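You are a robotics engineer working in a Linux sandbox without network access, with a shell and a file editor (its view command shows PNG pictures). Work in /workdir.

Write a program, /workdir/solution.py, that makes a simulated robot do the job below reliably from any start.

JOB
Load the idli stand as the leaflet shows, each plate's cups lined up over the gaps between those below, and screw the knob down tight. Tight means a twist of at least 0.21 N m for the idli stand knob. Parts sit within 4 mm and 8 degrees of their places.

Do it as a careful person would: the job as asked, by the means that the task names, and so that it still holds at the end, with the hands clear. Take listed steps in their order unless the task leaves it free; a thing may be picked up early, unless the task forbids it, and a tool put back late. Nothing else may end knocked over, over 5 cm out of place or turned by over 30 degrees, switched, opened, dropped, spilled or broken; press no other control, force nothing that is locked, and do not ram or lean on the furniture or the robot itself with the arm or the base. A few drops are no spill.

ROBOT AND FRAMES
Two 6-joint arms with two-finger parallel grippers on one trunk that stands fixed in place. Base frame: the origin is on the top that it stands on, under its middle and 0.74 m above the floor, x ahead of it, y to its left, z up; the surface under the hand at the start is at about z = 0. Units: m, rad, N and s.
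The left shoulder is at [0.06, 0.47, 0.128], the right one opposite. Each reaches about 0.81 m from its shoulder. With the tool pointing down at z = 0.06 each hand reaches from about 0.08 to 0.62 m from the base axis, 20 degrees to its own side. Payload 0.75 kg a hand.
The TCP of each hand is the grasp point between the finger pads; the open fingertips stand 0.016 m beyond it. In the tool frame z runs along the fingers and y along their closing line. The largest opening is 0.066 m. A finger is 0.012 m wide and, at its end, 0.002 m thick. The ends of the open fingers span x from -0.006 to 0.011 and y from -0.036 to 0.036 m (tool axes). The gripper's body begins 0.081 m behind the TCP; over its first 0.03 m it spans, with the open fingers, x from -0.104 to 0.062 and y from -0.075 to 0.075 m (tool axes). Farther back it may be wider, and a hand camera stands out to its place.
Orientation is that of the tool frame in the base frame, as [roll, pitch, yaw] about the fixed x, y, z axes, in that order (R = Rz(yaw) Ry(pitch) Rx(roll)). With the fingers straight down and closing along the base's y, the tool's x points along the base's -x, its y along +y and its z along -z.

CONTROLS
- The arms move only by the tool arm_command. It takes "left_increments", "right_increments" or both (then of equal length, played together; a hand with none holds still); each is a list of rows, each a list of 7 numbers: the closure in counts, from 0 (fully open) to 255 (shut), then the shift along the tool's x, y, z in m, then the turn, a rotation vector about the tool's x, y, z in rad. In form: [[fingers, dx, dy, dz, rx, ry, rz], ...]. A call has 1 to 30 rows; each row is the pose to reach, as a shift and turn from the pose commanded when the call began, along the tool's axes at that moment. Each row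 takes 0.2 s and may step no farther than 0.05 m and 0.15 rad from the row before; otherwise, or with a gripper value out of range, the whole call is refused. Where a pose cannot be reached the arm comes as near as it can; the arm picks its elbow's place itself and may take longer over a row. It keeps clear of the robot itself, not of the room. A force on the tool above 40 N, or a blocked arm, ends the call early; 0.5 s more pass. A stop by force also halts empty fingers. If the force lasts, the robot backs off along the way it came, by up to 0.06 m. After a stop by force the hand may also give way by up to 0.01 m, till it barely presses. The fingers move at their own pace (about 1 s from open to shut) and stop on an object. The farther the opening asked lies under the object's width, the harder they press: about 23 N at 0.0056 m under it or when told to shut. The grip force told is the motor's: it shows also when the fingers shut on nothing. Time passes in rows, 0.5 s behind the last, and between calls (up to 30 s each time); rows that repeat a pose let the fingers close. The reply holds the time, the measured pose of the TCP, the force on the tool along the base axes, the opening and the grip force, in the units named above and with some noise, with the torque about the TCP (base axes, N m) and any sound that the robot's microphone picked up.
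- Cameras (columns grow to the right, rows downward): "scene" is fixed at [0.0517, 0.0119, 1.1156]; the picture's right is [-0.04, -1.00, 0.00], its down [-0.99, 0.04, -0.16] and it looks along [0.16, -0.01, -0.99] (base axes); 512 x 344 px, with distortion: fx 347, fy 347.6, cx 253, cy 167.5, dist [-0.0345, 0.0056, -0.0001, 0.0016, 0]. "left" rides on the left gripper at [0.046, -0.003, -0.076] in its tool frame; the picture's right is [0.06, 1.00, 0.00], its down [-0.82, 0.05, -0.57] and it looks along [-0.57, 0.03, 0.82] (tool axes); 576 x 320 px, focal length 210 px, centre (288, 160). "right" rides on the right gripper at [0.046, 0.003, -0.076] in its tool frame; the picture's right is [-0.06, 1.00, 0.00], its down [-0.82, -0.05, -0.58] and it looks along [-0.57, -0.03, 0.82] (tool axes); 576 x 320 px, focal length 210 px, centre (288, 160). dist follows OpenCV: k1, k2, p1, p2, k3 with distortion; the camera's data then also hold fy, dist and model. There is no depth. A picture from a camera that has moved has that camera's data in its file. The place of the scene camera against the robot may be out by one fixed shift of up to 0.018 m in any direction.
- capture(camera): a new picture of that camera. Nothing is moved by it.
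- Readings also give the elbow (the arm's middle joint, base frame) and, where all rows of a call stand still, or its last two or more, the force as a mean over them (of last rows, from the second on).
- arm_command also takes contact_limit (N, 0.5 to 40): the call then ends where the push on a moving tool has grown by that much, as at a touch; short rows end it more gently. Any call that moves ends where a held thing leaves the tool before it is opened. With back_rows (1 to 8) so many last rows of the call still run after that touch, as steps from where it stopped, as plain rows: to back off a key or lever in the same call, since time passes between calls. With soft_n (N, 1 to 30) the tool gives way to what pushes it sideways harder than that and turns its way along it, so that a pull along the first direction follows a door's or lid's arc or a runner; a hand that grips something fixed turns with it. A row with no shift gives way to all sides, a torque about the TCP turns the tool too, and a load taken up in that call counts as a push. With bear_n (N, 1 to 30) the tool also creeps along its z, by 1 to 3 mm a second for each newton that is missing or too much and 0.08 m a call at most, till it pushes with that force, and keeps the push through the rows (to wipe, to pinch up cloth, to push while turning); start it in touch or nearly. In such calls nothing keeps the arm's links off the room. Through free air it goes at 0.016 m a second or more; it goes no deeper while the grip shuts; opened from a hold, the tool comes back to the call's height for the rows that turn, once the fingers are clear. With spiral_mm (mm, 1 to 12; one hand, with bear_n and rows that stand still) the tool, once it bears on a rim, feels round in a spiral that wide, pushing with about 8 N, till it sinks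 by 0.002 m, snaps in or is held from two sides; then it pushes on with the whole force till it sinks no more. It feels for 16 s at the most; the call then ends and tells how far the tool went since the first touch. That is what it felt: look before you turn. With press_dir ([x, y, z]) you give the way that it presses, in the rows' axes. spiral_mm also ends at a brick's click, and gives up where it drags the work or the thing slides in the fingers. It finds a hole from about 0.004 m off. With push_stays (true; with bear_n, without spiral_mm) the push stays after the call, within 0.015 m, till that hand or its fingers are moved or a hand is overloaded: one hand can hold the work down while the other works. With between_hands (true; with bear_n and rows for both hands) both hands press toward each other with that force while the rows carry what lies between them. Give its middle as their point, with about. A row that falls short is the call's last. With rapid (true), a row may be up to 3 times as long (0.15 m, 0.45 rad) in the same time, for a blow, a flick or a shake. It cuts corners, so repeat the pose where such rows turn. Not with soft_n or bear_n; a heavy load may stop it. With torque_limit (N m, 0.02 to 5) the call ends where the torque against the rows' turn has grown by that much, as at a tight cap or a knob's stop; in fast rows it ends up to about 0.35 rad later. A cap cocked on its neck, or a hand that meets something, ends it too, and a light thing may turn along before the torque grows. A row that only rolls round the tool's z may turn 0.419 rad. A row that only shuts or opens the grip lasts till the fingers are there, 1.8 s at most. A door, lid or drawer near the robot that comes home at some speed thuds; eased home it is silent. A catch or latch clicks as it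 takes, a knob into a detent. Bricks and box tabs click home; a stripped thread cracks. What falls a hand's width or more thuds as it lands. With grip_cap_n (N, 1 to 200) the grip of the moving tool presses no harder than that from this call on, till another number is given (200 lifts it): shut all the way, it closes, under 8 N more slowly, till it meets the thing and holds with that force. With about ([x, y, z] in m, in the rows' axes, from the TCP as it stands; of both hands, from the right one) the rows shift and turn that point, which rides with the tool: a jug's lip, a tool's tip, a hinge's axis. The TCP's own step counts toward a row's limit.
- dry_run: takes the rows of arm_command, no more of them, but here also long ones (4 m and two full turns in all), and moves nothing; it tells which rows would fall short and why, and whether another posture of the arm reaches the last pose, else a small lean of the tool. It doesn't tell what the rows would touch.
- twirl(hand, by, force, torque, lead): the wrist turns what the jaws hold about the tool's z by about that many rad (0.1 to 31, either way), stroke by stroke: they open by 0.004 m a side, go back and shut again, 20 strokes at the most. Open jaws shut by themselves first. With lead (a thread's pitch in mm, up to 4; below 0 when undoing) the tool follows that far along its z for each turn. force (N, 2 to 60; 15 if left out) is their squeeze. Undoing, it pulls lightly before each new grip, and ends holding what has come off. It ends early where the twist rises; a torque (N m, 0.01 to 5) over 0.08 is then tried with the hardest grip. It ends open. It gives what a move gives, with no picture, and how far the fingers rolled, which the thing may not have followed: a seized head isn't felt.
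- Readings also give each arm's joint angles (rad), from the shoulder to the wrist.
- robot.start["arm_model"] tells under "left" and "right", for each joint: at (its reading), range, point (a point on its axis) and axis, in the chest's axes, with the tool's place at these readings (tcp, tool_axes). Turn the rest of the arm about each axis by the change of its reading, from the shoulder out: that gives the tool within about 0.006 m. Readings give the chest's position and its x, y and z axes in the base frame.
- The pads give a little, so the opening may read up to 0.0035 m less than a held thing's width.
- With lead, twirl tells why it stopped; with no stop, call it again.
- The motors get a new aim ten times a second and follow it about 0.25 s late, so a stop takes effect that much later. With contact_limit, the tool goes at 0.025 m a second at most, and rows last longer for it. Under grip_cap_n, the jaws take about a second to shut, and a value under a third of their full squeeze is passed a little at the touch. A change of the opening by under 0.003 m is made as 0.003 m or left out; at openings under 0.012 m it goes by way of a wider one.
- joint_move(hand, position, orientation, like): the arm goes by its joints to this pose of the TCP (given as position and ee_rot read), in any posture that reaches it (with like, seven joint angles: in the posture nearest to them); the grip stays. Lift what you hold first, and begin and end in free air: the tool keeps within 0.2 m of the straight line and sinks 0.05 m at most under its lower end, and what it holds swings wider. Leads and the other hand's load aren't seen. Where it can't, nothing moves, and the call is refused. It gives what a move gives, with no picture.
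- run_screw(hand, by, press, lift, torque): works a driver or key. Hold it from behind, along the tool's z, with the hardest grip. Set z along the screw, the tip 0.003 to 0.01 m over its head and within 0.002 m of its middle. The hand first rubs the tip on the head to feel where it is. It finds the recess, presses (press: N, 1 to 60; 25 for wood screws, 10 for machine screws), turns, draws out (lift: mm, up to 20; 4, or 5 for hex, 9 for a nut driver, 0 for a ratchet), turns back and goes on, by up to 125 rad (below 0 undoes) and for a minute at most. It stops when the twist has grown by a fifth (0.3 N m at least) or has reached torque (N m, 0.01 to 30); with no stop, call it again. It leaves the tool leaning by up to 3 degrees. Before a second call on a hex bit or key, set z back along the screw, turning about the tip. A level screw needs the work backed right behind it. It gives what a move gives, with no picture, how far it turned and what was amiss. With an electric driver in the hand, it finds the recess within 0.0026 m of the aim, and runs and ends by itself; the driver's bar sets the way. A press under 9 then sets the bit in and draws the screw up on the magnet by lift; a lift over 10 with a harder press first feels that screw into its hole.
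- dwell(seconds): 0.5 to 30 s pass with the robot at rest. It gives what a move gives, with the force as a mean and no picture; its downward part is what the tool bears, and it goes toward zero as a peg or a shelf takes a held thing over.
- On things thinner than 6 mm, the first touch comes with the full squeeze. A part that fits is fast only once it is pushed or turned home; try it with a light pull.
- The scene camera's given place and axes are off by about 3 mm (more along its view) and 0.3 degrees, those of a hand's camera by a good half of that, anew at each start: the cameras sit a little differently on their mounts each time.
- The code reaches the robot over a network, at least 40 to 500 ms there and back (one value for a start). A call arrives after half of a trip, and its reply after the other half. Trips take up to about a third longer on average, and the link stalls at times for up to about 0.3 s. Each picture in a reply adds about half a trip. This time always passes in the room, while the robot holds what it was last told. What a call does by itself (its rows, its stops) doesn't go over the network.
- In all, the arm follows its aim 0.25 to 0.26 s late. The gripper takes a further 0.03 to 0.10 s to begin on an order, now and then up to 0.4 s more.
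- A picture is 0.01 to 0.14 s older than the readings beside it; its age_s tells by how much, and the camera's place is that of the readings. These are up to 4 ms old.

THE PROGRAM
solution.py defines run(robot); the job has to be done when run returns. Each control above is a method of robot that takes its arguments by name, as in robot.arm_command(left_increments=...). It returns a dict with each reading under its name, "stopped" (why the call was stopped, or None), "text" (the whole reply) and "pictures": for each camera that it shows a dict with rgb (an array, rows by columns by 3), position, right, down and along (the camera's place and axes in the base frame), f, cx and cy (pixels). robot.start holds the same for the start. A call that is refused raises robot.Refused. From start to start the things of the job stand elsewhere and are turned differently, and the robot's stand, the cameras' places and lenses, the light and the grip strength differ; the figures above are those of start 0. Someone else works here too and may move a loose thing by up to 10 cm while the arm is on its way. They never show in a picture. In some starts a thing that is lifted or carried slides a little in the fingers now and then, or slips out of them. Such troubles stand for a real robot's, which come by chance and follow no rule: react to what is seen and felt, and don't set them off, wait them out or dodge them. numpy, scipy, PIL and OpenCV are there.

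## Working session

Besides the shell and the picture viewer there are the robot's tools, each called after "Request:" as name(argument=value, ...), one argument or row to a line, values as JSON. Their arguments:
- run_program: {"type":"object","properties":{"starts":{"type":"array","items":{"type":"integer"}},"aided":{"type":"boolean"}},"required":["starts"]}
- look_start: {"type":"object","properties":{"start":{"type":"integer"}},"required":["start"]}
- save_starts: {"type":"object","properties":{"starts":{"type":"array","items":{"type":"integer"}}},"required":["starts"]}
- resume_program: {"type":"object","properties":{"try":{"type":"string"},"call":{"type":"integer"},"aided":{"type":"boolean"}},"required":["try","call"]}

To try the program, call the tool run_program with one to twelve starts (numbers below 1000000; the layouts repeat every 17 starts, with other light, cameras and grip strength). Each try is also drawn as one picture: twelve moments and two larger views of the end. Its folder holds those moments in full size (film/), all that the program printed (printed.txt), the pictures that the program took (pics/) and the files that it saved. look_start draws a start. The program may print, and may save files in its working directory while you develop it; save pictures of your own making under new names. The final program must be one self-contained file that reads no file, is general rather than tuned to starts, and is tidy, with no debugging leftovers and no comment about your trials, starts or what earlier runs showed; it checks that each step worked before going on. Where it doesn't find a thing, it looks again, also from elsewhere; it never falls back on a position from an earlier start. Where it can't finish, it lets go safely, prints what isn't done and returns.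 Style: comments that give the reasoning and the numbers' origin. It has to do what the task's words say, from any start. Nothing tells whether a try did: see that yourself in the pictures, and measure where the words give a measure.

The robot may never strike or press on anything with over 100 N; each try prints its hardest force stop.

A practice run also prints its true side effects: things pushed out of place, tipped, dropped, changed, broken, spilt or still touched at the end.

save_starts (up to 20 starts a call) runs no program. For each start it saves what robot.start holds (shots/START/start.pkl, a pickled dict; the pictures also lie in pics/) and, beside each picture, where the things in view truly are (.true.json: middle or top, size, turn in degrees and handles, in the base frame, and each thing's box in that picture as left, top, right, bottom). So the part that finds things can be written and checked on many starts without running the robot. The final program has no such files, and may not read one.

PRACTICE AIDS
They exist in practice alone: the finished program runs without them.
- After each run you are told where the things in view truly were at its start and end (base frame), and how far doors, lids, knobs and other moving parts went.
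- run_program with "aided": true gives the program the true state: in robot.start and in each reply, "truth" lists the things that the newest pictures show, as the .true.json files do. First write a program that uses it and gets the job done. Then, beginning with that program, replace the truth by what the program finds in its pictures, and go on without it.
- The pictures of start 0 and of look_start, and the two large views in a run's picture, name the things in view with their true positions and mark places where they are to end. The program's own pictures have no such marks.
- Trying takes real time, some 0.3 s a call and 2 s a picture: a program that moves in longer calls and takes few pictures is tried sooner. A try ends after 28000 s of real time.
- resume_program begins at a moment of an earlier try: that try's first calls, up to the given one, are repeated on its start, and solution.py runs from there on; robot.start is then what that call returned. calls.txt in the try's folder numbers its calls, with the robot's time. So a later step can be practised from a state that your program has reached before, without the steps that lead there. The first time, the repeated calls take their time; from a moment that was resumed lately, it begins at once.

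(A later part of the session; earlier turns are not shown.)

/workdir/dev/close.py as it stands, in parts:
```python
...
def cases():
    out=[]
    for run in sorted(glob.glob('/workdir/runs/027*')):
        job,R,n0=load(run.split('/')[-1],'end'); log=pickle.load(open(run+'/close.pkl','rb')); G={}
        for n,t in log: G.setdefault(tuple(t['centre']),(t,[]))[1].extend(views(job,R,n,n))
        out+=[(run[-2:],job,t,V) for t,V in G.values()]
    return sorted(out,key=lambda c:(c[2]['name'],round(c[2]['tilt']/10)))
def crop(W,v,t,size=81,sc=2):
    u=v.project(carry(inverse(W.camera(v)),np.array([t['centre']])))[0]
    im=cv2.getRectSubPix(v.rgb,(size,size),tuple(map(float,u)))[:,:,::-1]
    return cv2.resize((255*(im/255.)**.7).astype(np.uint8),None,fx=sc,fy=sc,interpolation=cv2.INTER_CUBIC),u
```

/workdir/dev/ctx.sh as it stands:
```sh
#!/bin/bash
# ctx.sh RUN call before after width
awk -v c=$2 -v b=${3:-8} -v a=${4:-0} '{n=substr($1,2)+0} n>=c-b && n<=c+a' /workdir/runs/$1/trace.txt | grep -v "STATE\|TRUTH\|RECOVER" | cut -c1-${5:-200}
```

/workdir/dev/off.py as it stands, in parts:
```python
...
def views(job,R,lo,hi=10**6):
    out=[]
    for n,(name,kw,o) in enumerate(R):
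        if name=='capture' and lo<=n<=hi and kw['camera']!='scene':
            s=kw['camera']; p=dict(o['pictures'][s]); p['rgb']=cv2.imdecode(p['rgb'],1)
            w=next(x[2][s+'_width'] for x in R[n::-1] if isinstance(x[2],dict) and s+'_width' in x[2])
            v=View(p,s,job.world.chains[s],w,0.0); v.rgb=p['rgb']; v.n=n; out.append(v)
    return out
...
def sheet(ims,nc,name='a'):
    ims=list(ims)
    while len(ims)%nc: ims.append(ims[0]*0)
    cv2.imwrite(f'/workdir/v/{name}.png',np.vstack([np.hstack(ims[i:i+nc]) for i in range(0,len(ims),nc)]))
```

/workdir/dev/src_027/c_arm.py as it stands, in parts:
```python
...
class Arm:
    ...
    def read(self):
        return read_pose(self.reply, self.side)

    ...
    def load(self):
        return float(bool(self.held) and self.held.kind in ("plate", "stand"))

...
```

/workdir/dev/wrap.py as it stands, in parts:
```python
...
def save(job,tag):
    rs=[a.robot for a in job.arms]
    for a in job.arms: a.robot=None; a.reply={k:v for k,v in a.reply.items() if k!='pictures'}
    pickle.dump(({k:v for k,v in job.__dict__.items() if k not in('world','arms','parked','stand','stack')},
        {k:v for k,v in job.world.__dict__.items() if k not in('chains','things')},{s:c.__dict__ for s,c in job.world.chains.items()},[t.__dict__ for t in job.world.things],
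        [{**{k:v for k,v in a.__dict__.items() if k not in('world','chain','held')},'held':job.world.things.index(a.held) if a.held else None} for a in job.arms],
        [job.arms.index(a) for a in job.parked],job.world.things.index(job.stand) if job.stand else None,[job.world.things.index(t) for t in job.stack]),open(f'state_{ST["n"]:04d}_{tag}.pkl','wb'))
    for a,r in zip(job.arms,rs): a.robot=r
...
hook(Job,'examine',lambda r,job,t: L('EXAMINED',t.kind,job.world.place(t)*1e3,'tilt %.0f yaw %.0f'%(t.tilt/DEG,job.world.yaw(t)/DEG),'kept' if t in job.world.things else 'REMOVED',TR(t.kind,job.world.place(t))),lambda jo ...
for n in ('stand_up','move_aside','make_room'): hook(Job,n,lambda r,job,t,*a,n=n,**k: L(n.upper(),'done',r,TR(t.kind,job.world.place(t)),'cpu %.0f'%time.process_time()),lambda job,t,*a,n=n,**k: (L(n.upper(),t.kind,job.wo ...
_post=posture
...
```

View /workdir/runs/029_start60/film.png

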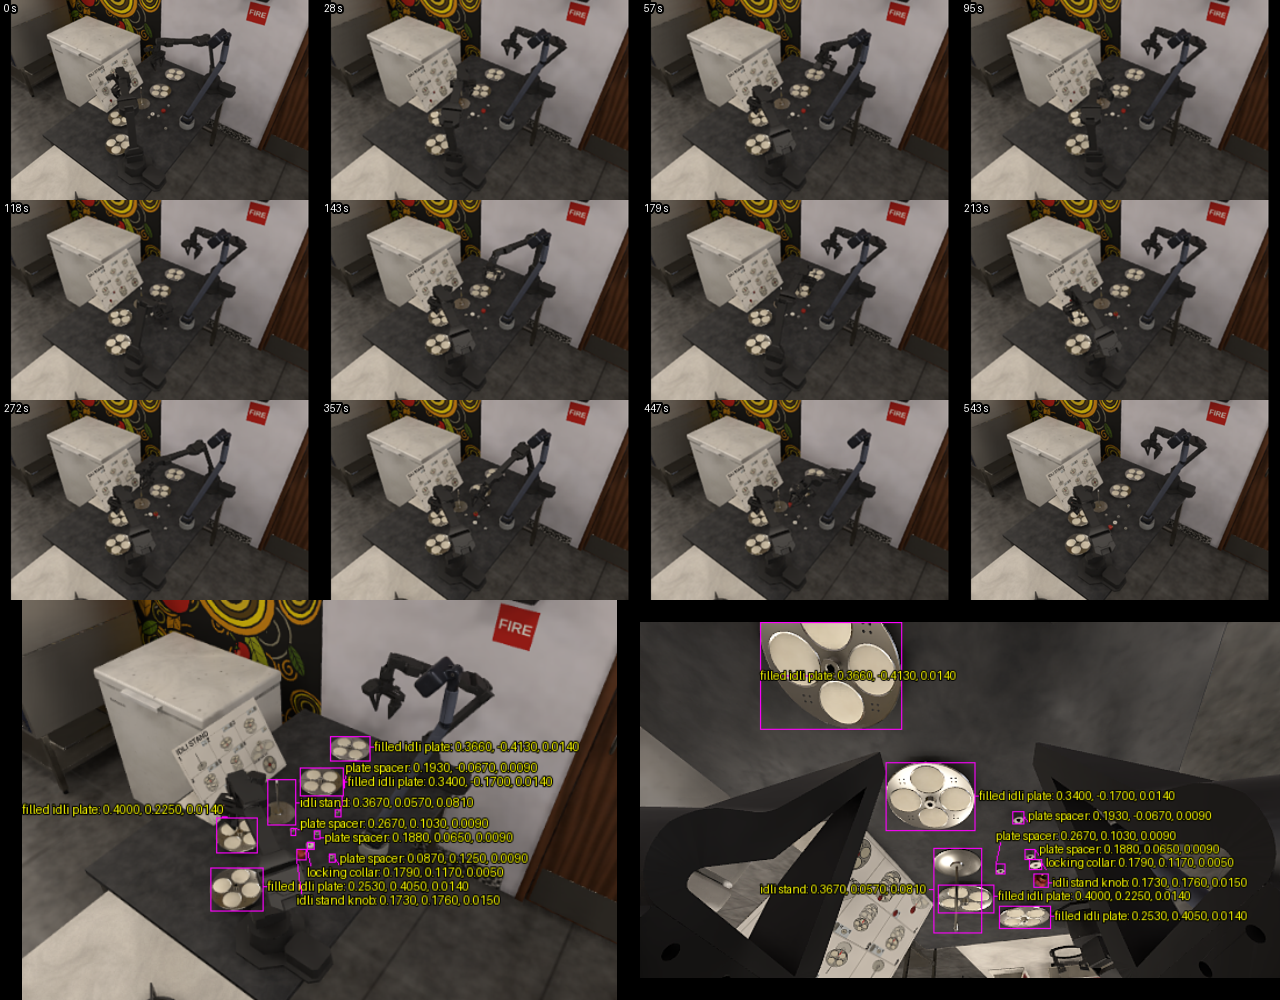

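```bash
cd /workdir && for s in 62 66 63 65; do echo == $s; grep -h "MISHAP\|SHIFT_STAND\|SET_DOWN\|SURVEY\|REFUSED\|Error\|END\|EXAMINED\|POSTURE\|STAND_UP done\|MAKE_ROOM\|TAKE" runs/029_start$s/trace.txt | tail -n +6| cut -c1-150 | grep -v "plate \[" | head -40; done
```

```text
== 62
[139 292] SURVEY 0
[206 467] POSTURE score 7.0 tilt 90 views 2
[206 467] EXAMINED spacer [ 210.14 -127.96    0.  ] tilt 90 yaw -132 kept <spacer [0.21, -0.126] z-0.004 y141.0 t90>
[218 496] POSTURE score -14.0 tilt 90 views 2
[218 496] EXAMINED spacer [240.   67.5   0. ] tilt 90 yaw -60 REMOVED <spacer [0.184, -0.006] z-0.004 y126.0 t90>
[218 496] POSTURE score 0.0 tilt 0 views 0
[218 496] EXAMINED spacer [45.  37.5  0. ] tilt 0 yaw 0 REMOVED <spacer [0.047, 0.035] z-0.004 y101.0 t90>
[218 496] TAKE 0 right spacer [  99.28 -340.61    0.  ] heading 52 lean -38 merit 0.31
[235 526] SET_DOWN 0 [ 150. -300.    0.] yaw 75 tilt 0
[248 548] TAKE 0 right spacer [ 210.14 -127.96    0.  ] heading -42 lean 32 merit 0.73
[263 577] SET_DOWN 0 [ 150. -180.    0.] yaw -60 tilt 90
[274 599] STAND_UP done True <spacer [0.152, -0.179] z-0.004 y-150.0 t90> cpu 27
[284 619] POSTURE score 6.5 tilt 90 views 2
[284 619] EXAMINED spacer [ 151.12 -179.83    0.  ] tilt 90 yaw -59 kept <spacer [0.152, -0.179] z-0.004 y-150.0 t90>
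[284 619] TAKE 0 right spacer [ 151.12 -179.83    0.  ] heading 121 lean 48 merit 0.91
[301 643] SET_DOWN 0 [ 150. -180.    0.] yaw -15 tilt 0
[314 667] STAND_UP done True <spacer [0.148, -0.18] z0.0 y-172.0 t180> cpu 28
[324 692] POSTURE score 24.0 tilt 180 views 2
[324 692] EXAMINED knob [ 241.13 -154.31    0.  ] tilt 180 yaw 0 kept <knob [0.24, -0.154] z0.0 y-152.0 t180>
[324 692] TAKE 0 right knob [ 241.13 -154.31    0.  ] heading -180 lean -42 merit 0.98
[340 724] SET_DOWN 0 [ 150. -240.    0.] yaw 0 tilt 90
[352 754] STAND_UP done True <knob [0.146, -0.239] z-0.007 y93.0 t89> cpu 30
[364 782] POSTURE score 29.3 tilt 90 views 2
[364 782] EXAMINED knob [ 149.96 -239.01    0.  ] tilt 90 yaw 1 kept <knob [0.146, -0.239] z-0.007 y93.0 t89>
[364 782] TAKE 0 right knob [ 149.96 -239.01    0.  ] heading -179 lean 48 merit 0.52
[379 812] SET_DOWN 0 [ 150. -240.    0.] yaw 0 tilt 0
[392 836] STAND_UP done True <knob [0.153, -0.241] z0.0 y158.0 t0> cpu 33
[392 836] TAKE 0 right spacer [ 147.4  -180.21    0.  ] heading -45 lean 32 merit 0.85
[493 986] TAKE 2 right spacer [ 150.63 -300.72    0.03] heading 172 lean 32 merit 0.56
[595 1140] MISHAP no spacer was found
[597 1144] SURVEY 4
[665 1335] POSTURE score 9.2 tilt 90 views 2
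[665 1335] EXAMINED spacer [185.02  -6.5    0.  ] tilt 90 yaw 34 kept <spacer [0.184, -0.006] z-0.004 y126.0 t90>
[665 1335] POSTURE score 0.0 tilt 0 views 0
[665 1335] EXAMINED spacer [45.  37.5  0. ] tilt 0 yaw 0 REMOVED <spacer [0.047, 0.035] z-0.004 y101.0 t90>
[665 1335] TAKE 4 right spacer [185.02  -6.5    0.  ] heading 34 lean 32 merit 0.84
[679 1355] SET_DOWN 4 [150.  30.   0.] yaw -60 tilt 90
[690 1377] STAND_UP done True <spacer [0.149, 0.03] z-0.004 y-149.0 t90> cpu 62
[702 1406] POSTURE score 10.9 tilt 90 views 2
[702 1406] EXAMINED spacer [150.46  29.82   0.  ] tilt 90 yaw -58 kept <spacer [0.149, 0.03] z-0.004 y-149.0 t90>
== 66
[109 262] TAKE 0 left knob [203.07  37.12   0.01] heading -60 lean 0 merit 1.00
[132 305] SURVEY 0
[188 460] SHIFT_STAND 0 [309.39 -30.57   0.  ]
[188 460] TAKE 0 left stand [309.39   1.43   0.13] heading -60 lean 32 merit 1.00
[221 526] POSTURE score 12.7 tilt 90 views 2
[221 526] EXAMINED spacer [282.74  82.54   0.  ] tilt 90 yaw 146 kept <spacer [0.286, 0.08] z-0.004 y55.0 t90>
[221 526] TAKE 0 left spacer [282.74  82.54   0.  ] heading -34 lean 48 merit 0.96
[235 550] SET_DOWN 0 [240. 150.   0.] yaw 30 tilt 0
[249 578] STAND_UP done True <spacer [0.247, 0.148] z0.003 y7.0 t180> cpu 27
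[263 621] POSTURE score 32.0 tilt 58 views 2
[263 621] EXAMINED knob [203.62  37.81   0.  ] tilt 58 yaw -166 kept <knob [0.209, 0.037] z0.0 y-117.0 t0>
[263 621] TAKE 0 right knob [203.62  37.81   0.  ] heading 14 lean 32 merit 0.97
[283 661] SET_DOWN 0 [120.  30.   0.] yaw 150 tilt 0
[296 685] STAND_UP done True <knob [0.209, 0.037] z0.0 y-117.0 t0> cpu 30
[296 685] TAKE 0 right spacer [ 257.84 -106.35   -0.04] heading 38 lean 32 merit 0.54
[401 848] TAKE 2 left spacer [242.76 150.24  -0.04] heading -97 lean 32 merit 0.97
[510 1012] TAKE 4 right spacer [  71.72 -107.69   -0.01] heading 52 lean 32 merit 0.97
[610 1179] TAKE 6 right spacer [ 224.92 -296.57   -0.01] heading 113 lean 32 merit 0.96
[702 1329] TAKE 8 left collar [459.81  58.63  -0.12] heading -75 lean 32 merit 0.95
[744 1397] TAKE 9 right knob [117.72  27.84  -0.  ] heading 150 lean 0 merit 0.60
[791 1474] MISHAP the knob is not where it was seen
[794 1479] SURVEY 10
[826 1547] SURVEY 9
[882 1698] MISHAP no knob was found
[884 1705] SURVEY 9
[940 1855] MISHAP no knob was found
[942 1862] SURVEY 9
[998 2013] MISHAP no knob was found
[1000 2020] SURVEY 9
[1056 2171] MISHAP no knob was found
[1058 2178] SURVEY 9
[1114 2329] MISHAP no knob was found
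[1116 2336] SURVEY 9
[1172 2487] MISHAP no knob was found
[1174 2494] SURVEY 9
[1230 2645] MISHAP no knob was found
[1232 2652] SURVEY 9
[1288 2803] MISHAP no knob was found
[1290 2810] SURVEY 9
[1346 2960] MISHAP no knob was found
== 63
[78 146] TAKE 0 right knob [192.76  -3.44   0.02] heading 75 lean 0 merit 0.96
[102 189] SURVEY 0
[168 359] POSTURE score 10.1 tilt 90 views 2
[168 359] EXAMINED spacer [  58.56 -147.34    0.  ] tilt 90 yaw 8 kept <spacer [0.051, -0.147] z-0.004 y96.0 t90>
[168 359] TAKE 0 right spacer [  58.56 -147.34    0.  ] heading 8 lean -42 merit 0.99
[186 388] SET_DOWN 0 [  90. -150.    0.] yaw 150 tilt 0
[202 418] STAND_UP done True <spacer [0.082, -0.149] z0.0 y-53.0 t179> cpu 23
[214 455] POSTURE score 22.3 tilt 180 views 2
[214 455] EXAMINED knob [252.42 -27.2    0.  ] tilt 180 yaw 0 kept <knob [0.243, -0.026] z0.0 y-126.0 t180>
[214 455] TAKE 0 left knob [252.42 -27.2    0.  ] heading -30 lean 48 merit 0.54
[229 486] SET_DOWN 0 [150.  60.   0.] yaw -45 tilt 90
[242 517] STAND_UP done True <knob [0.243, -0.026] z0.0 y-126.0 t180> cpu 27
[257 561] POSTURE score 30.0 tilt 90 views 2
[257 561] EXAMINED knob [146.39  56.47   0.  ] tilt 90 yaw -44 kept <knob [0.243, -0.026] z0.0 y-126.0 t180>
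[257 561] TAKE 0 right knob [146.39  56.47   0.  ] heading -44 lean -42 merit 0.56
[274 593] MISHAP the fingers did not get round the knob
[277 600] SURVEY 0
[316 693] POSTURE score 30.0 tilt 90 views 2
[316 693] EXAMINED knob [146.29  56.74   0.  ] tilt 90 yaw -44 kept <knob [0.243, -0.026] z0.0 y-126.0 t180>
[316 693] TAKE 0 right knob [146.29  56.74   0.  ] heading 136 lean 32 merit 0.97
[337 732] SET_DOWN 0 [150.  60.   0.] yaw -75 tilt 90
[348 752] STAND_UP done True <knob [0.243, -0.026] z0.0 y-126.0 t180> cpu 38
[360 780] POSTURE score 31.9 tilt 90 views 2
[360 780] EXAMINED knob [148.63  59.76   0.  ] tilt 90 yaw -76 kept <knob [0.243, -0.026] z0.0 y-126.0 t180>
[360 780] TAKE 0 right knob [148.63  59.76   0.  ] heading 104 lean 48 merit 0.66
[376 813] SET_DOWN 0 [150.  30.   0.] yaw 120 tilt 0
[390 842] STAND_UP done True <knob [0.243, -0.026] z0.0 y-126.0 t180> cpu 41
[390 842] TAKE 0 right spacer [ 221.96 -236.89   -0.  ] heading 90 lean 32 merit 0.96
[515 1015] TAKE 2 right spacer [ 82.79 -35.58   0.04] heading 150 lean 32 merit 0.97
[617 1168] TAKE 4 right spacer [  89.86 -149.96   -0.  ] heading 45 lean 32 merit 0.97
[685 1268] MISHAP the right arm stopped: stopped in row 17 (right hand): the held thing left the tool; the commanded pose is now the measured one
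[687 1271] SURVEY 5
[759 1393] TAKE 6 right spacer [ 400.42 -426.18   -0.  ] heading -30 lean 32 merit 0.97
[849 1528] TAKE 8 left collar [239.56  98.25  -0.04] heading -30 lean 32 merit 0.97
[891 1581] TAKE 9 right knob [149.8   32.51   0.02] heading 82 lean 0 merit 0.61
[1148 1920] END real 1185 cpu 85
== 65
[108 194] SURVEY 0
[145 285] POSTURE score 31.1 tilt 90 views 2
[145 285] EXAMINED knob [ 97.63 113.33   0.  ] tilt 90 yaw 6 kept <knob [0.097, 0.112] z-0.007 y-81.0 t89>
[145 285] TAKE 0 left knob [ 97.63 113.33   0.  ] heading 6 lean -42 merit 0.99
[161 317] SET_DOWN 0 [ 90. 120.   0.] yaw -135 tilt 0
[175 347] STAND_UP done True <knob [0.092, 0.116] z0.0 y113.0 t0> cpu 18
[175 347] TAKE 0 right spacer [235.66  -5.06  -0.01] heading 97 lean 32 merit 0.98
[280 515] TAKE 2 left spacer [109.63 -20.27  -0.01] heading -120 lean 32 merit 0.78
[379 670] TAKE 4 right spacer [ 99.47 -61.94  -0.01] heading 120 lean 32 merit 0.97
[475 812] TAKE 6 left spacer [ -4.24 184.69  -0.01] heading -67 lean 32 merit 0.97
[569 959] TAKE 8 left collar [238.56 258.04  -0.09] heading -15 lean 32 merit 0.97
[653 1068] TAKE 9 left knob [ 88.61 117.33   0.05] heading -83 lean 0 merit 0.56
[901 1424] END real 1014 cpu 53
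```

```bash
cd /workdir && python - <<'E'
from PIL import Image
a=Image.open('runs/029_start64/film.png'); b=Image.open('runs/029_start66/film.png'); c=Image.open('runs/029_start62/film.png')
o=Image.new('RGB',(1280,1200))
for k,i in enumerate((a,b,c)): o.paste(i.crop((0,600,1280,1000)),(0,400*k))
o.save('v/a.png')
E
```

```text
(no output)
```

View /workdir/v/a.png

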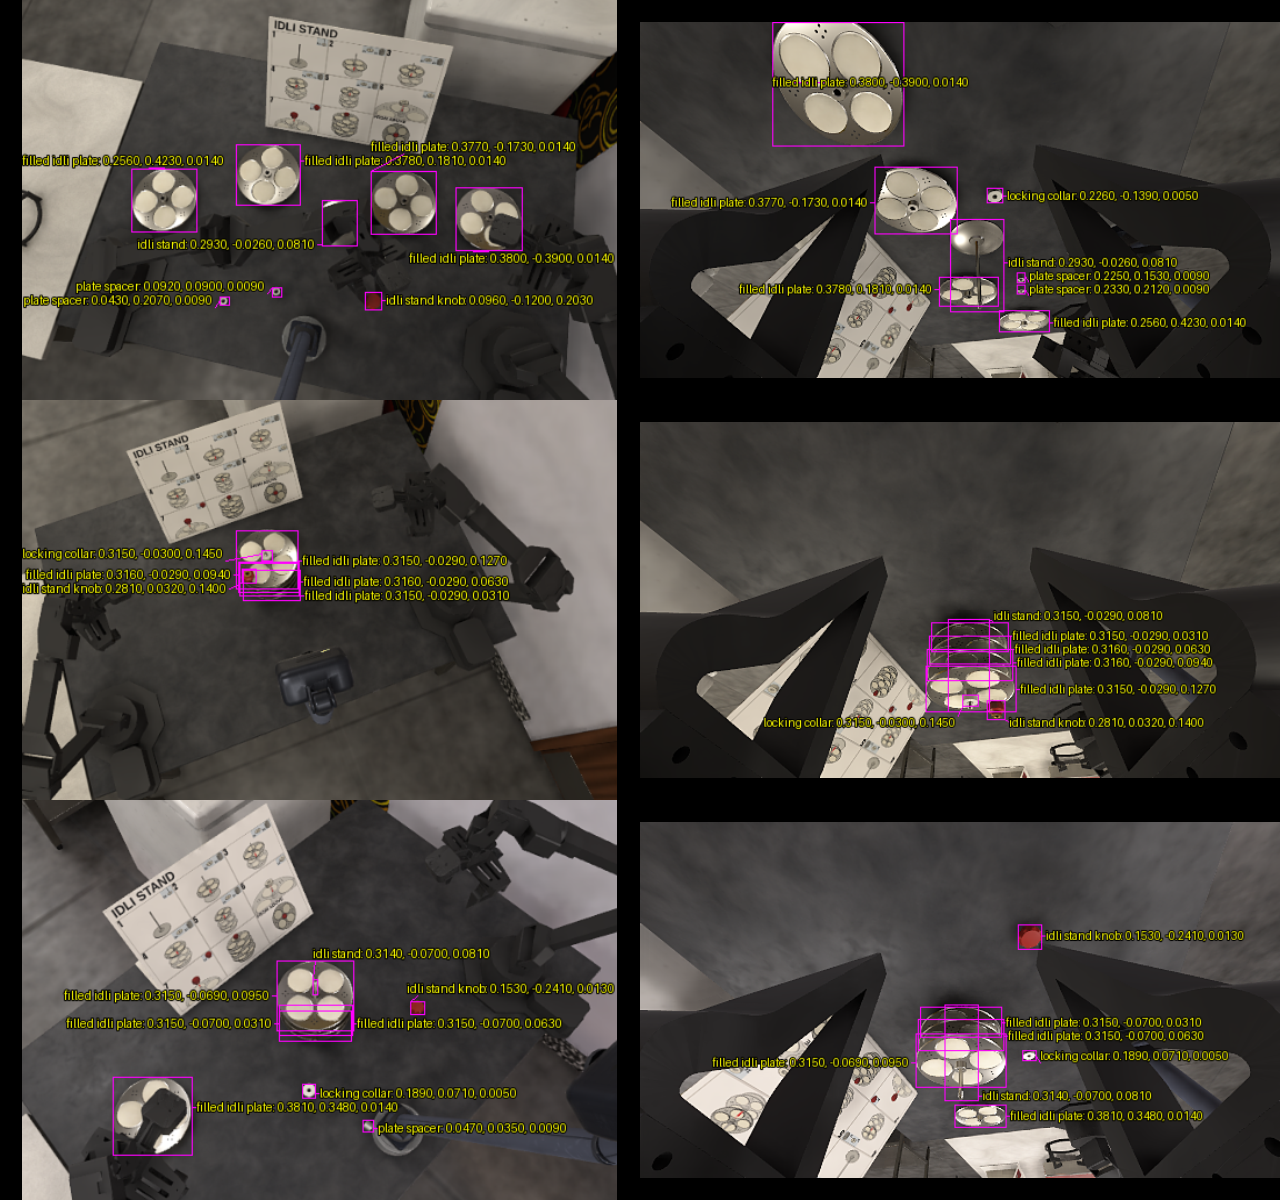

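```bash
cd /workdir && cat dev/ov.py; ls runs/029_start66/ov | tr '\n' ' ' | cut -c1-1500; echo; dev/ctx.sh 029_start66 296 50 0 170 | grep -v "  step"; dev/ctx.sh 029_start66 791 50 0 170 | grep -v "  step"
```

```text
import sys,glob,cv2,numpy as np
# ov.py RUN ncols n1 n2 lo-hi ...
run=glob.glob(f'/workdir/runs/{sys.argv[1]}*')[0]; nc=int(sys.argv[2]); W=set()
for a in sys.argv[3:]:
    p=list(map(int,a.split('-'))); W|=set(range(p[0],p[-1]+1))
fs=[f for f in sorted(glob.glob(f'{run}/ov/*.jpg')) if int(f[-8:-4]) in W]
ims=[cv2.imread(f) for f in fs]; sc=min(1,1600/nc/ims[0].shape[1])
ims=[cv2.resize(i,None,fx=sc,fy=sc,interpolation=cv2.INTER_AREA) for i in ims]
while len(ims)%nc: ims.append(ims[0]*0)
cv2.imwrite('/workdir/v/a.png',np.vstack([np.hstack(ims[i:i+nc]) for i in range(0,len(ims),nc)])); print(len(fs))
0006.jpg 0008.jpg 0010.jpg 0012.jpg 0014.jpg 0016.jpg 0019.jpg 0021.jpg 0023.jpg 0025.jpg 0027.jpg 0029.jpg 0032.jpg 0034.jpg 0036.jpg 0038.jpg 0040.jpg 0042.jpg 0044.jpg 0047.jpg 0049.jpg 0051.jpg 0053.jpg 0055.jpg 0057.jpg 0059.jpg 0062.jpg 0064.jpg 0068.jpg 0082.jpg 0084.jpg 0085.jpg 0092.jpg 0094.jpg 0097.jpg 0112.jpg 0114.jpg 0117.jpg 0135.jpg 0137.jpg 0139.jpg 0141.jpg 0143.jpg 0145.jpg 0148.jpg 0150.jpg 0152.jpg 0154.jpg 0156.jpg 0158.jpg 0161.jpg 0163.jpg 0165.jpg 0167.jpg 0169.jpg 0171.jpg 0173.jpg 0176.jpg 0178.jpg 0180.jpg 0182.jpg 0184.jpg 0186.jpg 0188.jpg 0191.jpg 0193.jpg 0196.jpg 0208.jpg 0211.jpg 0213.jpg 0215.jpg 0218.jpg 0220.jpg 0223.jpg 0225.jpg 0228.jpg 0238.jpg 0240.jpg 0248.jpg 0253.jpg 0255.jpg 0260.jpg 0262.jpg 0267.jpg 0269.jpg 0272.jpg 0285.jpg 0287.jpg 0295.jpg 0298.jpg 0300.jpg 0303.jpg 0310.jpg 0313.jpg 0314.jpg 0317.jpg 0320.jpg 0336.jpg 0342.jpg 0345.jpg 0347.jpg 0349.jpg 0351.jpg 0355.jpg 0362.jpg 0365.jpg 0366.jpg 0369.jpg 0372.jpg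 0392.jpg 0398.jpg 0401.jpg 0404.jpg 0406.jpg 0409.jpg 0416.jpg 0419.jpg 0420.jpg 0423.jpg 0426.jpg 0448.jpg 0454.jpg 0457.jpg 0459.jpg 0461.jpg 0463.jpg 0466.jpg 0473.jpg 0476.jpg 0477.jpg 0480.jpg 0483.jpg 0501.jpg 0507.jpg 0510.jpg 0513.jpg 0515.jpg 0519.jpg 0526.jpg 0529.jpg 0530.jpg 0533.jpg 0536.jpg 0547.jpg 0553.jpg 0556.jpg 0559.jpg 0561.jpg 0563.jpg 0567.jpg 0575.jpg 0578.jpg 0579.jpg 0582.jpg 0585.jpg 0601.jpg 0607.jpg 0610.jpg 0613.jpg 0615.jpg 0618.jpg 0625.jpg 0628.jpg 0629.jpg 0632.jpg 0635.jpg 0645.j

[246 572]  move l [232.22 145.54  42.31] miss [-1.1   0.51 -2.92] q [-1.43  0.58  1.7   0.7   1.24  0.87] 
[247 574]  fingers l 0.066 w 65.9 f 0.3
[248 574]  look l dtool [-0.63 -0.05 -0.05] seen sp80(2.8) missed 
[249 578]  move l [229.97 145.68 225.  ] miss [ 0.31 -0.61 -1.92] q [-1.42  0.33  1.38  0.66  1.68  1.23] 
[249 578] STAND_UP done True <spacer [0.247, 0.148] z0.003 y7.0 t180> cpu 27
[249 578] EXAMINE knob [205.5  40.5   0. ]
[250 585]  move l [220. 370. 270.] miss [-1.9   0.41  3.48] q [-0.49 -0.4   1.77 -0.07  1.67  0.84] 
[252 593]  move r [204.95  38.45 225.  ] miss [ 2.35 -0.68 -1.56] q [ 1.3   0.43  1.19 -0.06  0.97 -0.03] 
[253 593]  watch l dtool [-0.02 -0.02 -0.01] seen st98 missed 
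[254 596]  move r [204.95  38.45  69.04] miss [1.22 0.43 0.58] q [ 1.31  0.58  1.51 -0.07  0.51 -0.03] 
[255 596]  look r dtool [-0.12  0.01 -0.13] seen sp100 pl90 pl84 st100 missed 
[256 600]  move r [206.06  38.89 225.  ] miss [ 0.62  0.7  -3.22] q [ 1.31  0.45  1.18 -0.07  0.98 -0.03] 
[258 608]  move r [ 220. -370.  270.] miss [-2.   -1.34  3.59] q [ 0.53 -0.41  1.77 -0.01  1.69 -0.8 ] 
[259 614]  move l [204.  42. 225.] miss [ 0.4  -0.17  0.03] q [-1.37  0.2   1.48  0.34  0.97 -0.67] 
[260 614]  watch r dtool [ 0.01 -0.02  0.01] seen st98(0.8) missed 
[261 617]  move l [204.    42.    69.04] miss [-1.04 -1.29  0.84] q [-1.37  0.38  1.79  0.57  0.53 -0.98] 
[262 617]  look l dtool [0.02 0.02 0.01] seen sp100 pl88 st90 missed 
[263 621]  move l [202.98  40.73 225.  ] miss [-1.44  0.24 -2.98] q [-1.37  0.2   1.48  0.34  0.97 -0.67] 
[263 621] POSTURE score 32.0 tilt 58 views 2
[263 621] EXAMINED knob [203.62  37.81   0.  ] tilt 58 yaw -166 kept <knob [0.209, 0.037] z0.0 y-117.0 t0>
[263 621] STAND_UP knob [203.62  37.81   0.  ] tilt 58 cpu 29
[263 621] TAKE 0 right knob [203.62  37.81   0.  ] heading 14 lean 32 merit 0.97
[264 628]  move l [220. 370. 270.] miss [-1.74  0.15  3.32] q [-0.5  -0.4   1.77 -0.06  1.67  0.84] 
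[266 636]  move r [198.68  36.6  225.  ] miss [ 0.17  0.13 -2.51] q [ 1.51  0.66  0.84 -0.6   1.47  1.27] 
[267 636]  watch l dtool [-0.01 -0.01 -0.01] seen st100 missed 
[268 640]  move r [198.68  36.6   73.39] miss [ 0.61  0.24 -1.65] q [ 1.51  0.75  1.21 -0.68  1.08  1.52] 
[269 640]  look r dtool [ 0.08 -0.09  0.12] seen sp94 co100 pl76 kn96(0.7) st100 missed 
[272 643]  look r dtool [-0.05 -0.    0.17] seen kn80 st100 missed 
[280 655]  fingers r 0.000 w 31.8 f 20.2
[282 658]  move r [199.23  37.61  60.09] miss [-0.22 -0.43 -6.58] q [ 1.51  0.79  1.22 -0.69  1.06  1.55] <knob [0.209, 0.037] z0.0 y-117.0 t0>
[283 661]  move r [199.01  37.18 225.  ] miss [-0.8   1.6  -5.23] q [ 1.51  0.69  0.82 -0.6   1.49  1.26] <knob [0.209, 0.037] z0.0 y-117.0 t0>
[283 661] SET_DOWN 0 [120.  30.   0.] yaw 150 tilt 0
[284 666]  move r [125.96  27.49 225.  ] miss [ 1.76  1.64 -4.11] q [1.29 0.64 0.85 0.36 1.56 1.81] <knob [0.209, 0.037] z0.0 y-117.0 t0>
[285 666]  watch l dtool [-0.03 -0.02 -0.01] seen st98 missed 
[286 670]  move r [125.96  27.49  57.19] miss [ 2.43 -0.05 -0.58] q [1.28 0.74 1.26 0.42 1.1  1.58] <knob [0.209, 0.037] z0.0 y-117.0 t0>
[287 670]  look r dtool [0. 0. 0.] seen  missed 
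[287 670]  grip knob d [ 1.99 -1.55  1.14] [0. 0. 0.] support 0.97 n 40 in tool [-3.81  0.7  27.11] axis [ 0.44  0.   -0.9 ] w 31.8 tilt 0.2 <knob [0.209, 0.037] z0.0 y-1
[292 678]  fingers r 0.046 w 45.9 f 0.1
[293 679]  move r [126.8   24.99  50.03] miss [ 0.16  0.05 -4.59] q [1.28 0.75 1.26 0.42 1.09 1.56] 
[294 681]  fingers r 0.066 w 65.9 f 0.0
[295 681]  look r dtool [ 0.38  0.36 -0.23] seen kn94(3.3) missed 
[296 685]  move r [128.4   25.35 225.  ] miss [ 0.91  0.32 -6.58] q [1.29 0.64 0.85 0.35 1.57 1.81] 
[296 685] STAND_UP done True <knob [0.209, 0.037] z0.0 y-117.0 t0> cpu 30
[296 685] TAKE 0 right spacer [ 257.84 -106.35   -0.04] heading 38 lean 32 merit 0.54
[741 1392]  look l dtool [-0.01 -0.   -0.01] seen st88 pl*71 co*78 missed 
[742 1394]  move l [309.79 -24.43 225.  ] miss [ 1.17 -0.02 -5.8 ] q [-1.12  0.52  1.06  0.05  0.99 -0.05] 
[743 1397]  move l [270.72  44.7  219.2 ] miss [ 0.05 -0.93 -2.43] q [-1.14  0.25  1.44  0.07  0.88 -0.08] 
[744 1397]  look l dtool [0.   0.01 0.  ] seen pl*89 co*89 missed 
[744 1397] TAKE 9 right knob [117.72  27.84  -0.  ] heading 150 lean 0 merit 0.60
[745 1403]  move l [220. 370. 270.] miss [-2.37  1.17  2.5 ] q [-0.5  -0.4   1.77 -0.06  1.67  0.84] 
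[747 1412]  move r [117.72  27.84 210.  ] miss [ 1.54  0.34 -0.43] q [ 1.47  0.76  0.63 -0.08  1.76 -1.16] 
[748 1412]  watch l dtool [-0.02 -0.01 -0.  ] seen pl*91(1.0) missed 
[749 1415]  move r [117.72  27.84  67.5 ] miss [ 1.21  0.45 -0.93] q [ 1.47  0.78  1.07 -0.08  1.29 -1.17] 
[750 1415]  look r dtool [-0.05  0.02 -0.13] seen kn91 missed 
[753 1418]  look r dtool [-0.    0.03 -0.08] seen kn93 missed 
[757 1424]  fingers r 0.000 w 30.3 f 20.3
[759 1427]  move r [117.33  26.77  53.61] miss [-1.09 -0.68 -5.76] q [ 1.47  0.81  1.08 -0.07  1.28 -1.18] <knob [0.119, 0.027] z0.015 y-141.0 t58>
[760 1427]  look r dtool [0. 0. 0.] seen  missed 
[760 1427]  grip knob d [ 1.81  0.93 -0.32] [-0.  0. -0.] support 1.00 n 38 in tool [-1.68 -0.26 21.92] axis [-0.    0.01 -1.  ] w 30.3 tilt 1.0 <knob [0.119, 0.027] z0.0
[761 1431]  move r [116.24  26.08 210.  ] miss [-0.89 -0.22 -2.25] q [ 1.47  0.77  0.62 -0.06  1.78 -1.18] <knob [0.118, 0.027] z0.175 y-140.0 t59>
[761 1431] THREAD 9
[762 1437]  move r [ 257.03 -124.2   210.  ] miss [1.3  1.32 0.05] q [ 1.08  0.34  1.26 -0.08  1.54  0.01] <knob [0.264, -0.122] z0.177 y129.0 t59>
[763 1437]  look r dtool [ 0.01 -0.01  0.01] seen pl*74 missed 
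[763 1437]  grip knob d [ 0.33  0.06 -0.64] [ 0. -0. -0.] support 1.00 n 39 in tool [-2.01 -0.21 22.56] axis [-0.    0.01 -1.  ] w 30.3 tilt 0.5 <knob [0.264, -0.122] z0.
[764 1437]  watch l dtool [-0.01 -0.01 -0.  ] seen pl*92(1.0) missed 
[765 1440]  move r [311.54 -29.02 210.  ] miss [ 1.25 -0.72 -2.14] q [ 1.07  0.79  0.57 -0.07  1.78  0.  ] <knob [0.319, -0.029] z0.175 y129.0 t59>
[767 1442]  look r dtool [ 0.05 -0.04  0.12] seen pl*57 co*83(0.8) missed 
[767 1442]  grip knob d [ 0.44 -0.08 -0.42] [ 0. -0. -0.] support 0.97 n 40 in tool [-2.44 -0.28 23.03] axis [-0.    0.01 -1.  ] w 30.3 tilt 0.4 <knob [0.32, -0.028] z0.1
[770 1445]  look r dtool [0.02 0.02 0.05] seen pl*59 co*85 missed 
[770 1445]  grip knob d [ 0.15  0.01 -0.36] [ 0. -0. -0.] support 1.00 n 40 in tool [-2.6  -0.27 23.38] axis [-0.    0.01 -1.  ] w 30.3 tilt 0.1 <knob [0.318, -0.028] z0.
[777 1455] SCREW
[779 1458]  roll 0.40 None [309.9 -30.6 178.3] [ -5.9 -10.4  11.4] T 0.07 w 0.0296 q5 0.403 aim 0.407 st [0.315, -0.029] y-95 | pl 0.017 y180 | pl 0.049 y-45 | pl 0.081 y
[780 1459]  roll 0.40 None [308.6 -29.6 177.9] [-5.  -5.8 15.2] T 0.0 w 0.0296 q5 0.801 aim 0.807 st [0.315, -0.029] y-95 | pl 0.017 y180 | pl 0.049 y-45 | pl 0.081 y-91 
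[781 1461]  roll 0.40 None [306.  -27.3 174.1] [-10.8 -15.4   5. ] T 0.03 w 0.03 q5 1.203 aim 1.207 st [0.315, -0.029] y-95 | pl 0.017 y180 | pl 0.049 y-45 | pl 0.081 y-9
[782 1462]  roll 0.40 None [305.2 -26.2 170.3] [-2.3  2.3  9.9] T -0.02 w 0.0281 q5 1.6 aim 1.607 st [0.315, -0.029] y-95 | pl 0.017 y180 | pl 0.049 y-45 | pl 0.081 y-91 
[783 1464]  roll 0.40 None [304.6 -24.9 170.1] [-3.8  0.5  7.4] T 0.07 w 0.0281 q5 2.002 aim 2.007 st [0.315, -0.029] y-95 | pl 0.017 y180 | pl 0.049 y-45 | pl 0.081 y-91
[784 1466]  roll 0.39 None [304.4 -23.1 170. ] [-1.4  5.2  7.9] T 0.08 w 0.0281 q5 2.393 aim 2.400 st [0.315, -0.029] y-95 | pl 0.017 y180 | pl 0.049 y-45 | pl 0.081 y-91
[786 1468]  fingers r 0.050 w 50.3 f 0.1
[787 1468]  look r dtool [-0.01 -0.01 -0.02] seen pl*77(1.3) missed kn*2(1.3)
[787 1468] STROKE twist 0.059 knob [313.19 -28.03 156.5 ] yaw 136.9
[789 1474]  roll -4.71 None [310.7 -28.4 170.7] [ -6.7 -11.3  -5.8] T 0.01 w 0.0503 q5 -2.307 aim -2.312 st [0.315, -0.029] y-95 | pl 0.017 y180 | pl 0.049 y-45 | pl 0.08
[790 1474]  look r dtool [0.05 0.02 0.1 ] seen pl*57(0.8) missed kn*0(0.8)
[791 1474]  look r dtool [ 0.03 -0.01  0.03] seen pl*70 missed kn*2
[791 1474] MISHAP the knob is not where it was seen
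```

```bash
cd /workdir && cat dev/close.py; cat dev/off.py; cat dev/crop.py
```

```text
exec(open('/workdir/dev/off.py').read())
def cases():
    out=[]
    for run in sorted(glob.glob('/workdir/runs/027*')):
        job,R,n0=load(run.split('/')[-1],'end'); log=pickle.load(open(run+'/close.pkl','rb')); G={}
        for n,t in log: G.setdefault(tuple(t['centre']),(t,[]))[1].extend(views(job,R,n,n))
        out+=[(run[-2:],job,t,V) for t,V in G.values()]
    return sorted(out,key=lambda c:(c[2]['name'],round(c[2]['tilt']/10)))
def crop(W,v,t,size=81,sc=2):
    u=v.project(carry(inverse(W.camera(v)),np.array([t['centre']])))[0]
    im=cv2.getRectSubPix(v.rgb,(size,size),tuple(map(float,u)))[:,:,::-1]
    return cv2.resize((255*(im/255.)**.7).astype(np.uint8),None,fx=sc,fy=sc,interpolation=cv2.INTER_CUBIC),u
import pickle,glob,sys
exec(''.join(open(f).read() for f in sorted(glob.glob('/workdir/src/[a-g]_*.py'))))
_w=open('/workdir/dev/wrap.py').read(); exec(_w[_w.index('def restore'):_w.index("hook(Scene,'__init__'")]); ST={}
KIND={'idli stand':'stand','plate spacer':'spacer','filled idli plate':'plate','locking collar':'collar','idli stand knob':'knob'}
np.set_printoptions(precision=3,suppress=True,linewidth=200)
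def load(run,tag):
    d=glob.glob(f'/workdir/runs/{run}*')[0]; f=sorted(glob.glob(f'{d}/state_*{tag}*.pkl'))[0]
    return restore(None,open(f,'rb').read()),pickle.load(open(d+'/rec.pkl','rb')),int(f.split('state_')[1][:4])
def views(job,R,lo,hi=10**6):
    out=[]
    for n,(name,kw,o) in enumerate(R):
        if name=='capture' and lo<=n<=hi and kw['camera']!='scene':
            s=kw['camera']; p=dict(o['pictures'][s]); p['rgb']=cv2.imdecode(p['rgb'],1)
            w=next(x[2][s+'_width'] for x in R[n::-1] if isinstance(x[2],dict) and s+'_width' in x[2])
            v=View(p,s,job.world.chains[s],w,0.0); v.rgb=p['rgb']; v.n=n; out.append(v)
    return out
def truth(R):
    T={}
    return [o['truth'] for _,_,o in R if isinstance(o,dict) and o.get('truth')][-1]
def sheet(ims,nc,name='a'):
    ims=list(ims)
    while len(ims)%nc: ims.append(ims[0]*0)
    cv2.imwrite(f'/workdir/v/{name}.png',np.vstack([np.hstack(ims[i:i+nc]) for i in range(0,len(ims),nc)]))
import pickle,sys,glob,cv2,numpy as np
# crop.py RUN x0 y0 x1 y1 scale n...   (raw picture coordinates; shown upside up)
R=pickle.load(open(glob.glob(f'/workdir/runs/{sys.argv[1]}*/rec.pkl')[0],'rb'))
x0,y0,x1,y1,sc=map(int,sys.argv[2:7]); ims=[]
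for n in sys.argv[7:]:
    p=list(R[int(n)][2]['pictures'].values())[0]; im=cv2.imdecode(p['rgb'],1)[::-1,::-1,::-1][y0:y1,x0:x1]
    im=(255*(im/255.)**.7).astype(np.uint8)
    im=cv2.resize(im,None,fx=sc,fy=sc,interpolation=cv2.INTER_CUBIC); cv2.putText(im,n,(5,18),0,.6,(0,255,255),2); ims.append(im)
nc=max(1,1600//ims[0].shape[1]); nc=min(nc,len(ims))
while len(ims)%nc: ims.append(ims[0]*0)
cv2.imwrite('/workdir/v/a.png',np.vstack([np.hstack(ims[i:i+nc]) for i in range(0,len(ims),nc)]))
```

```bash
cd /workdir && cat > dev/t1.py <<'E'
exec(open('/workdir/dev/close.py').read())
ims=[]
for r,job,t,V in cases():
    if 'knob' in t['name'] and t['tilt']<70:
        for v in V:
            im,u=crop(job.world,v,t,81,3); cv2.putText(im,f"{r} t{t['tilt']}",(3,14),0,.5,(0,255,255),1); ims.append(im)
job,R,n0=load('029_start66','stand_up')
for n,c in ((255,[.206,.039,.013]),(262,[.206,.039,.013]),(269,[.206,.039,.013]),(272,[.206,.039,.013]),(295,[.119,.027,.013]),(750,[.119,.027,.013]),(753,[.119,.027,.013])):
    v=views(job,R,n,n)[0]; im,u=crop(job.world,v,{'centre':c},81,3); cv2.putText(im,f"66 {n}",(3,14),0,.5,(0,255,255),1); ims.append(im)
sheet(ims,6); print(len(ims))
E
python dev/t1.py
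```

```text
10
```

View /workdir/v/a.png

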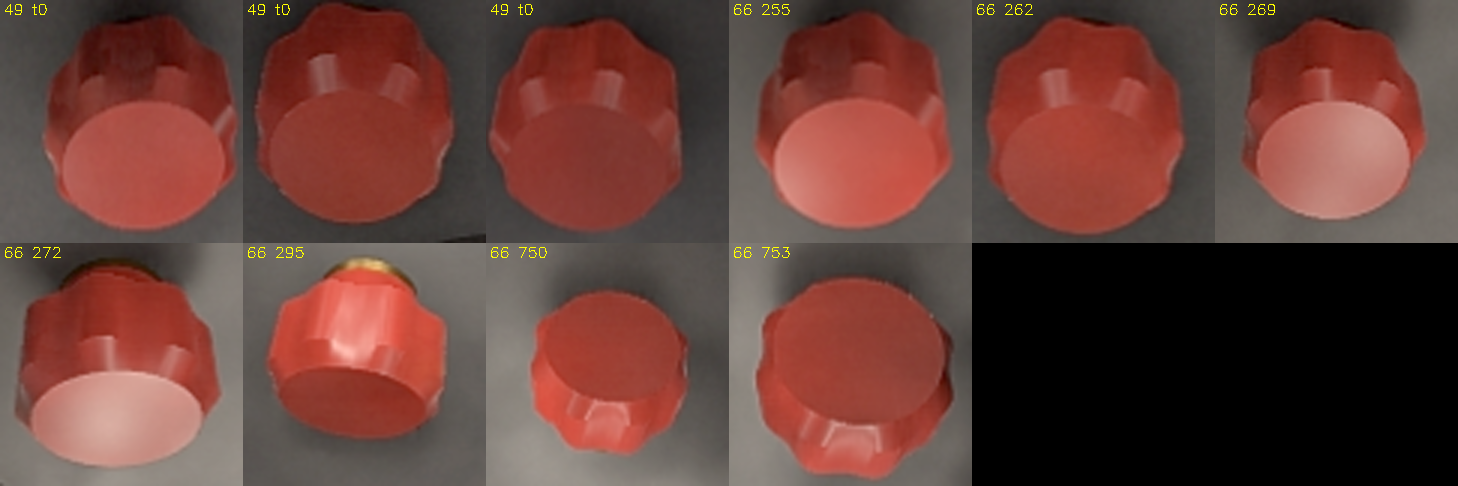

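```bash
cd /workdir && dev/ctx.sh 029_start63 274 14 0 170; dev/ctx.sh 029_start63 685 12 3 200; grep TRUTH runs/029_start62/trace.txt | head -3 | cut -c1-600
```

```text
[260 578]  move r [152.99  50.13 225.  ] miss [ 1.75  0.82 -3.42] q [1.15 0.59 1.02 0.71 1.35 1.79] 
[261 578]  watch l dtool [0. 0. 0.] seen  missed 
[262 580]  move r [152.99  50.13  68.61] miss [ 1.45  1.33 -1.21] q [1.15 0.73 1.33 0.85 1.02 1.45] 
[263 580]  look r dtool [-0.13  0.07  0.06] seen kn89(0.9) missed 
[264 582]   step r z 45.6 miss [ 0.8   1.22 -1.15] [ 0.19 -0.38 -0.16] F [2.4 3.6 5. ] w 45.9 
[265 583]   step r z 35.6 miss [ 0.87  0.06 -0.67] [-0.01 -0.02  0.2 ] F [1.7 3.6 4.3] w 45.9 
[266 583]  look r dtool [0.   0.02 0.1 ] seen kn89 missed 
[267 585]   step r z 29.6 miss [ 0.92  0.16 -0.61] [-0.06 -0.13  0.07] F [1.6 2.3 6. ] w 45.9 
[268 586]   step r z 26.1 miss [ 0.62 -0.97 -0.47] [-0.11 -0.11  0.11] F [1.8 1.3 4.1] w 45.9 
[269 587]   step r z 23.6 miss [ 0.51 -1.28 -0.81] [-0.31 -0.01  0.02] F [-0.7 -3.   5.5] w 45.9 
[270 588]   step r z 23.6 miss [ 0.21 -1.18 -1.01] [-0.31 -0.01  0.02] F [-1.6 -5.9  5. ] w 45.9 
[271 590]   step r z 23.6 miss [-0.69  1.17 -0.31] [ 0.11  0.38 -0.41] F [ 0.1 -1.8  5.3] w 45.9 
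[272 591]   step r z 23.6 miss [ 1.3  -0.95 -2.55] [-0.24 -0.7   0.3 ] F [-2.8 -2.7  2.2] w 45.9 
[273 592]   step r z 23.6 miss [ 0.21 -0.   -1.88] [ 0.07 -0.29  0.  ] F [-3.4 -4.1  2.3] w 45.9 
[274 593]   step r z 23.6 miss [ 0.   -0.6  -2.62] [-0.12 -0.12  0.06] F [2.8 6.1 1.3] w 45.9 
[274 593] MISHAP the fingers did not get round the knob
[673 1250]   step r z 56.1 miss [ 1.76  0.63 -0.05] [-0.18 -0.47  0.11] F [ 0.3 -0.3  3.2] w 33.8 
[674 1251]   step r z 46.1 miss [1.49 0.45 1.  ] [ 0.03 -0.09  0.18] F [ 2.9 -0.7  6.8] w 33.8 
[675 1251]  look r dtool [ 0.05 -0.05 -0.04] seen pl68 missed 
[676 1252]   step r z 40.1 miss [-0.21  0.14  0.88] [-0.02 -0.02  0.27] F [3.1 0.  7.1] w 33.8 
[677 1253]   step r z 36.6 miss [ 0.51  0.47 -0.34] [ 0.08 -0.42  0.  ] F [ 2.8 -0.8  7.1] w 33.8 
[678 1255]   step r z 34.1 miss [-0.64 -0.28  0.13] [ 0.07 -0.42  0.01] F [3.9 0.2 5.5] w 33.8 
[679 1256]  fingers r 0.000 w 19.2 f 19.9
[680 1257]   step r z 46.1 miss [-0.24 -1.39  2.53] [-0.36 -0.6   0.28] F [ -0.9   1.7 -11.8] w 19.2 <plate [0.272, -0.427] z0.013 y-91.0 t1>
[681 1259]  move r [ 280.76 -430.15   66.08] miss [ 1.23 -1.59  1.03] q [-0.22  0.11  2.16  0.5   1.26 -2.44] <plate [0.274, -0.428] z0.031 y-91.0 t1>
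[682 1259]  look r dtool [0. 0. 0.] seen  missed 
[682 1259]  grip plate d [-0.4   0.7   0.31] [-0.23  0.    0.08] support 0.78 n 157 in tool [15.51 -0.43 30.12] axis [-0.53 -0.01 -0.85] w 19.2 tilt 0.9 <plate [0.274, -0.428] z0.031 y-91.0 t1>
[683 1262]  move r [ 281.98 -431.75  225.  ] miss [-0.94 -0.1  -0.13] q [-0.22 -0.13  1.82  0.47  1.77 -2.17] <plate [0.272, -0.428] z0.187 y-92.0 t1>
[683 1262] THREAD 5
[684 1267] TEXT arm_command ['heard: thud', 'stopped in row 17 (right hand): the held thing left the tool; the commanded pose is now the measured one']
[685 1268] MISHAP the right arm stopped: stopped in row 17 (right hand): the held thing left the tool; the commanded pose is now the measured one
[686 1269]  fingers l 0.066 w 66.0 f 0.1
[687 1271]  fingers r 0.014 w 13.9 f 0.0
[687 1271] SURVEY 5
[688 1274]  move r [ 220. -370.  270.] miss [-1.18 -2.88  3.63] q [ 0.49 -0.41  1.77  0.07  1.74 -0.82] 
[59 153] TRUTH stand [0.313, -0.067] 0.0 y2.0 t0 | spacer [0.113, -0.152] 0.0 y20.0 t0 | plate [0.384, 0.113] 0.0 y0.0 t0 | spacer [0.153, 0.001] 0.0 y37.0 t0 | plate [0.359, -0.247] 0.0 y83.0 t0 | spacer [0.258, 0.068] 0.0 y21.0 t0 | plate [0.381, 0.348] 0.0 y45.0 t0 | spacer [0.101, -0.34] 0.0 y14.0 t0 | plate [0.273, -0.395] 0.0 y3.0 t0 | collar [0.189, 0.071] 0.0 y22.0 t0 | knob [0.135, -0.055] 0.0 y14.0 t0
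[139 292] TRUTH stand [0.313, -0.067] 0.0 y2.0 t0 | spacer [0.21, -0.126] -0.004 y51.0 t90 | plate [0.384, 0.113] 0.0 y0.0 t0 | spacer [0.047, 0.035] -0.004 y11.0 t90 | plate [0.359, -0.247] 0.0 y83.0 t0 | spacer [0.238, 0.068] -0.004 y78.0 t90 | plate [0.381, 0.348] 0.0 y45.0 t0 | spacer [0.101, -0.34] 0.0 y14.0 t0 | plate [0.273, -0.395] 0.0 y3.0 t0 | collar [0.189, 0.071] 0.0 y22.0 t0 | knob [0.24, -0.154] 0.0 y28.0 t180
[196 439] TRUTH stand [0.313, -0.067] 0.0 y2.0 t0 | plate [0.384, 0.113] 0.0 y0.0 t0 | spacer [0.047, 0.035] -0.004 y11.0 t90 | plate [0.359, -0.247] 0.0 y83.0 t0 | spacer [0.238, 0.068] -0.004 y78.0 t90 | plate [0.381, 0.348] 0.0 y45.0 t0 | spacer [0.101, -0.34] 0.0 y14.0 t0 | plate [0.273, -0.395] 0.0 y3.0 t0 | collar [0.189, 0.071] 0.0 y22.0 t0 | knob [0.24, -0.154] 0.0 y28.0 t180
```

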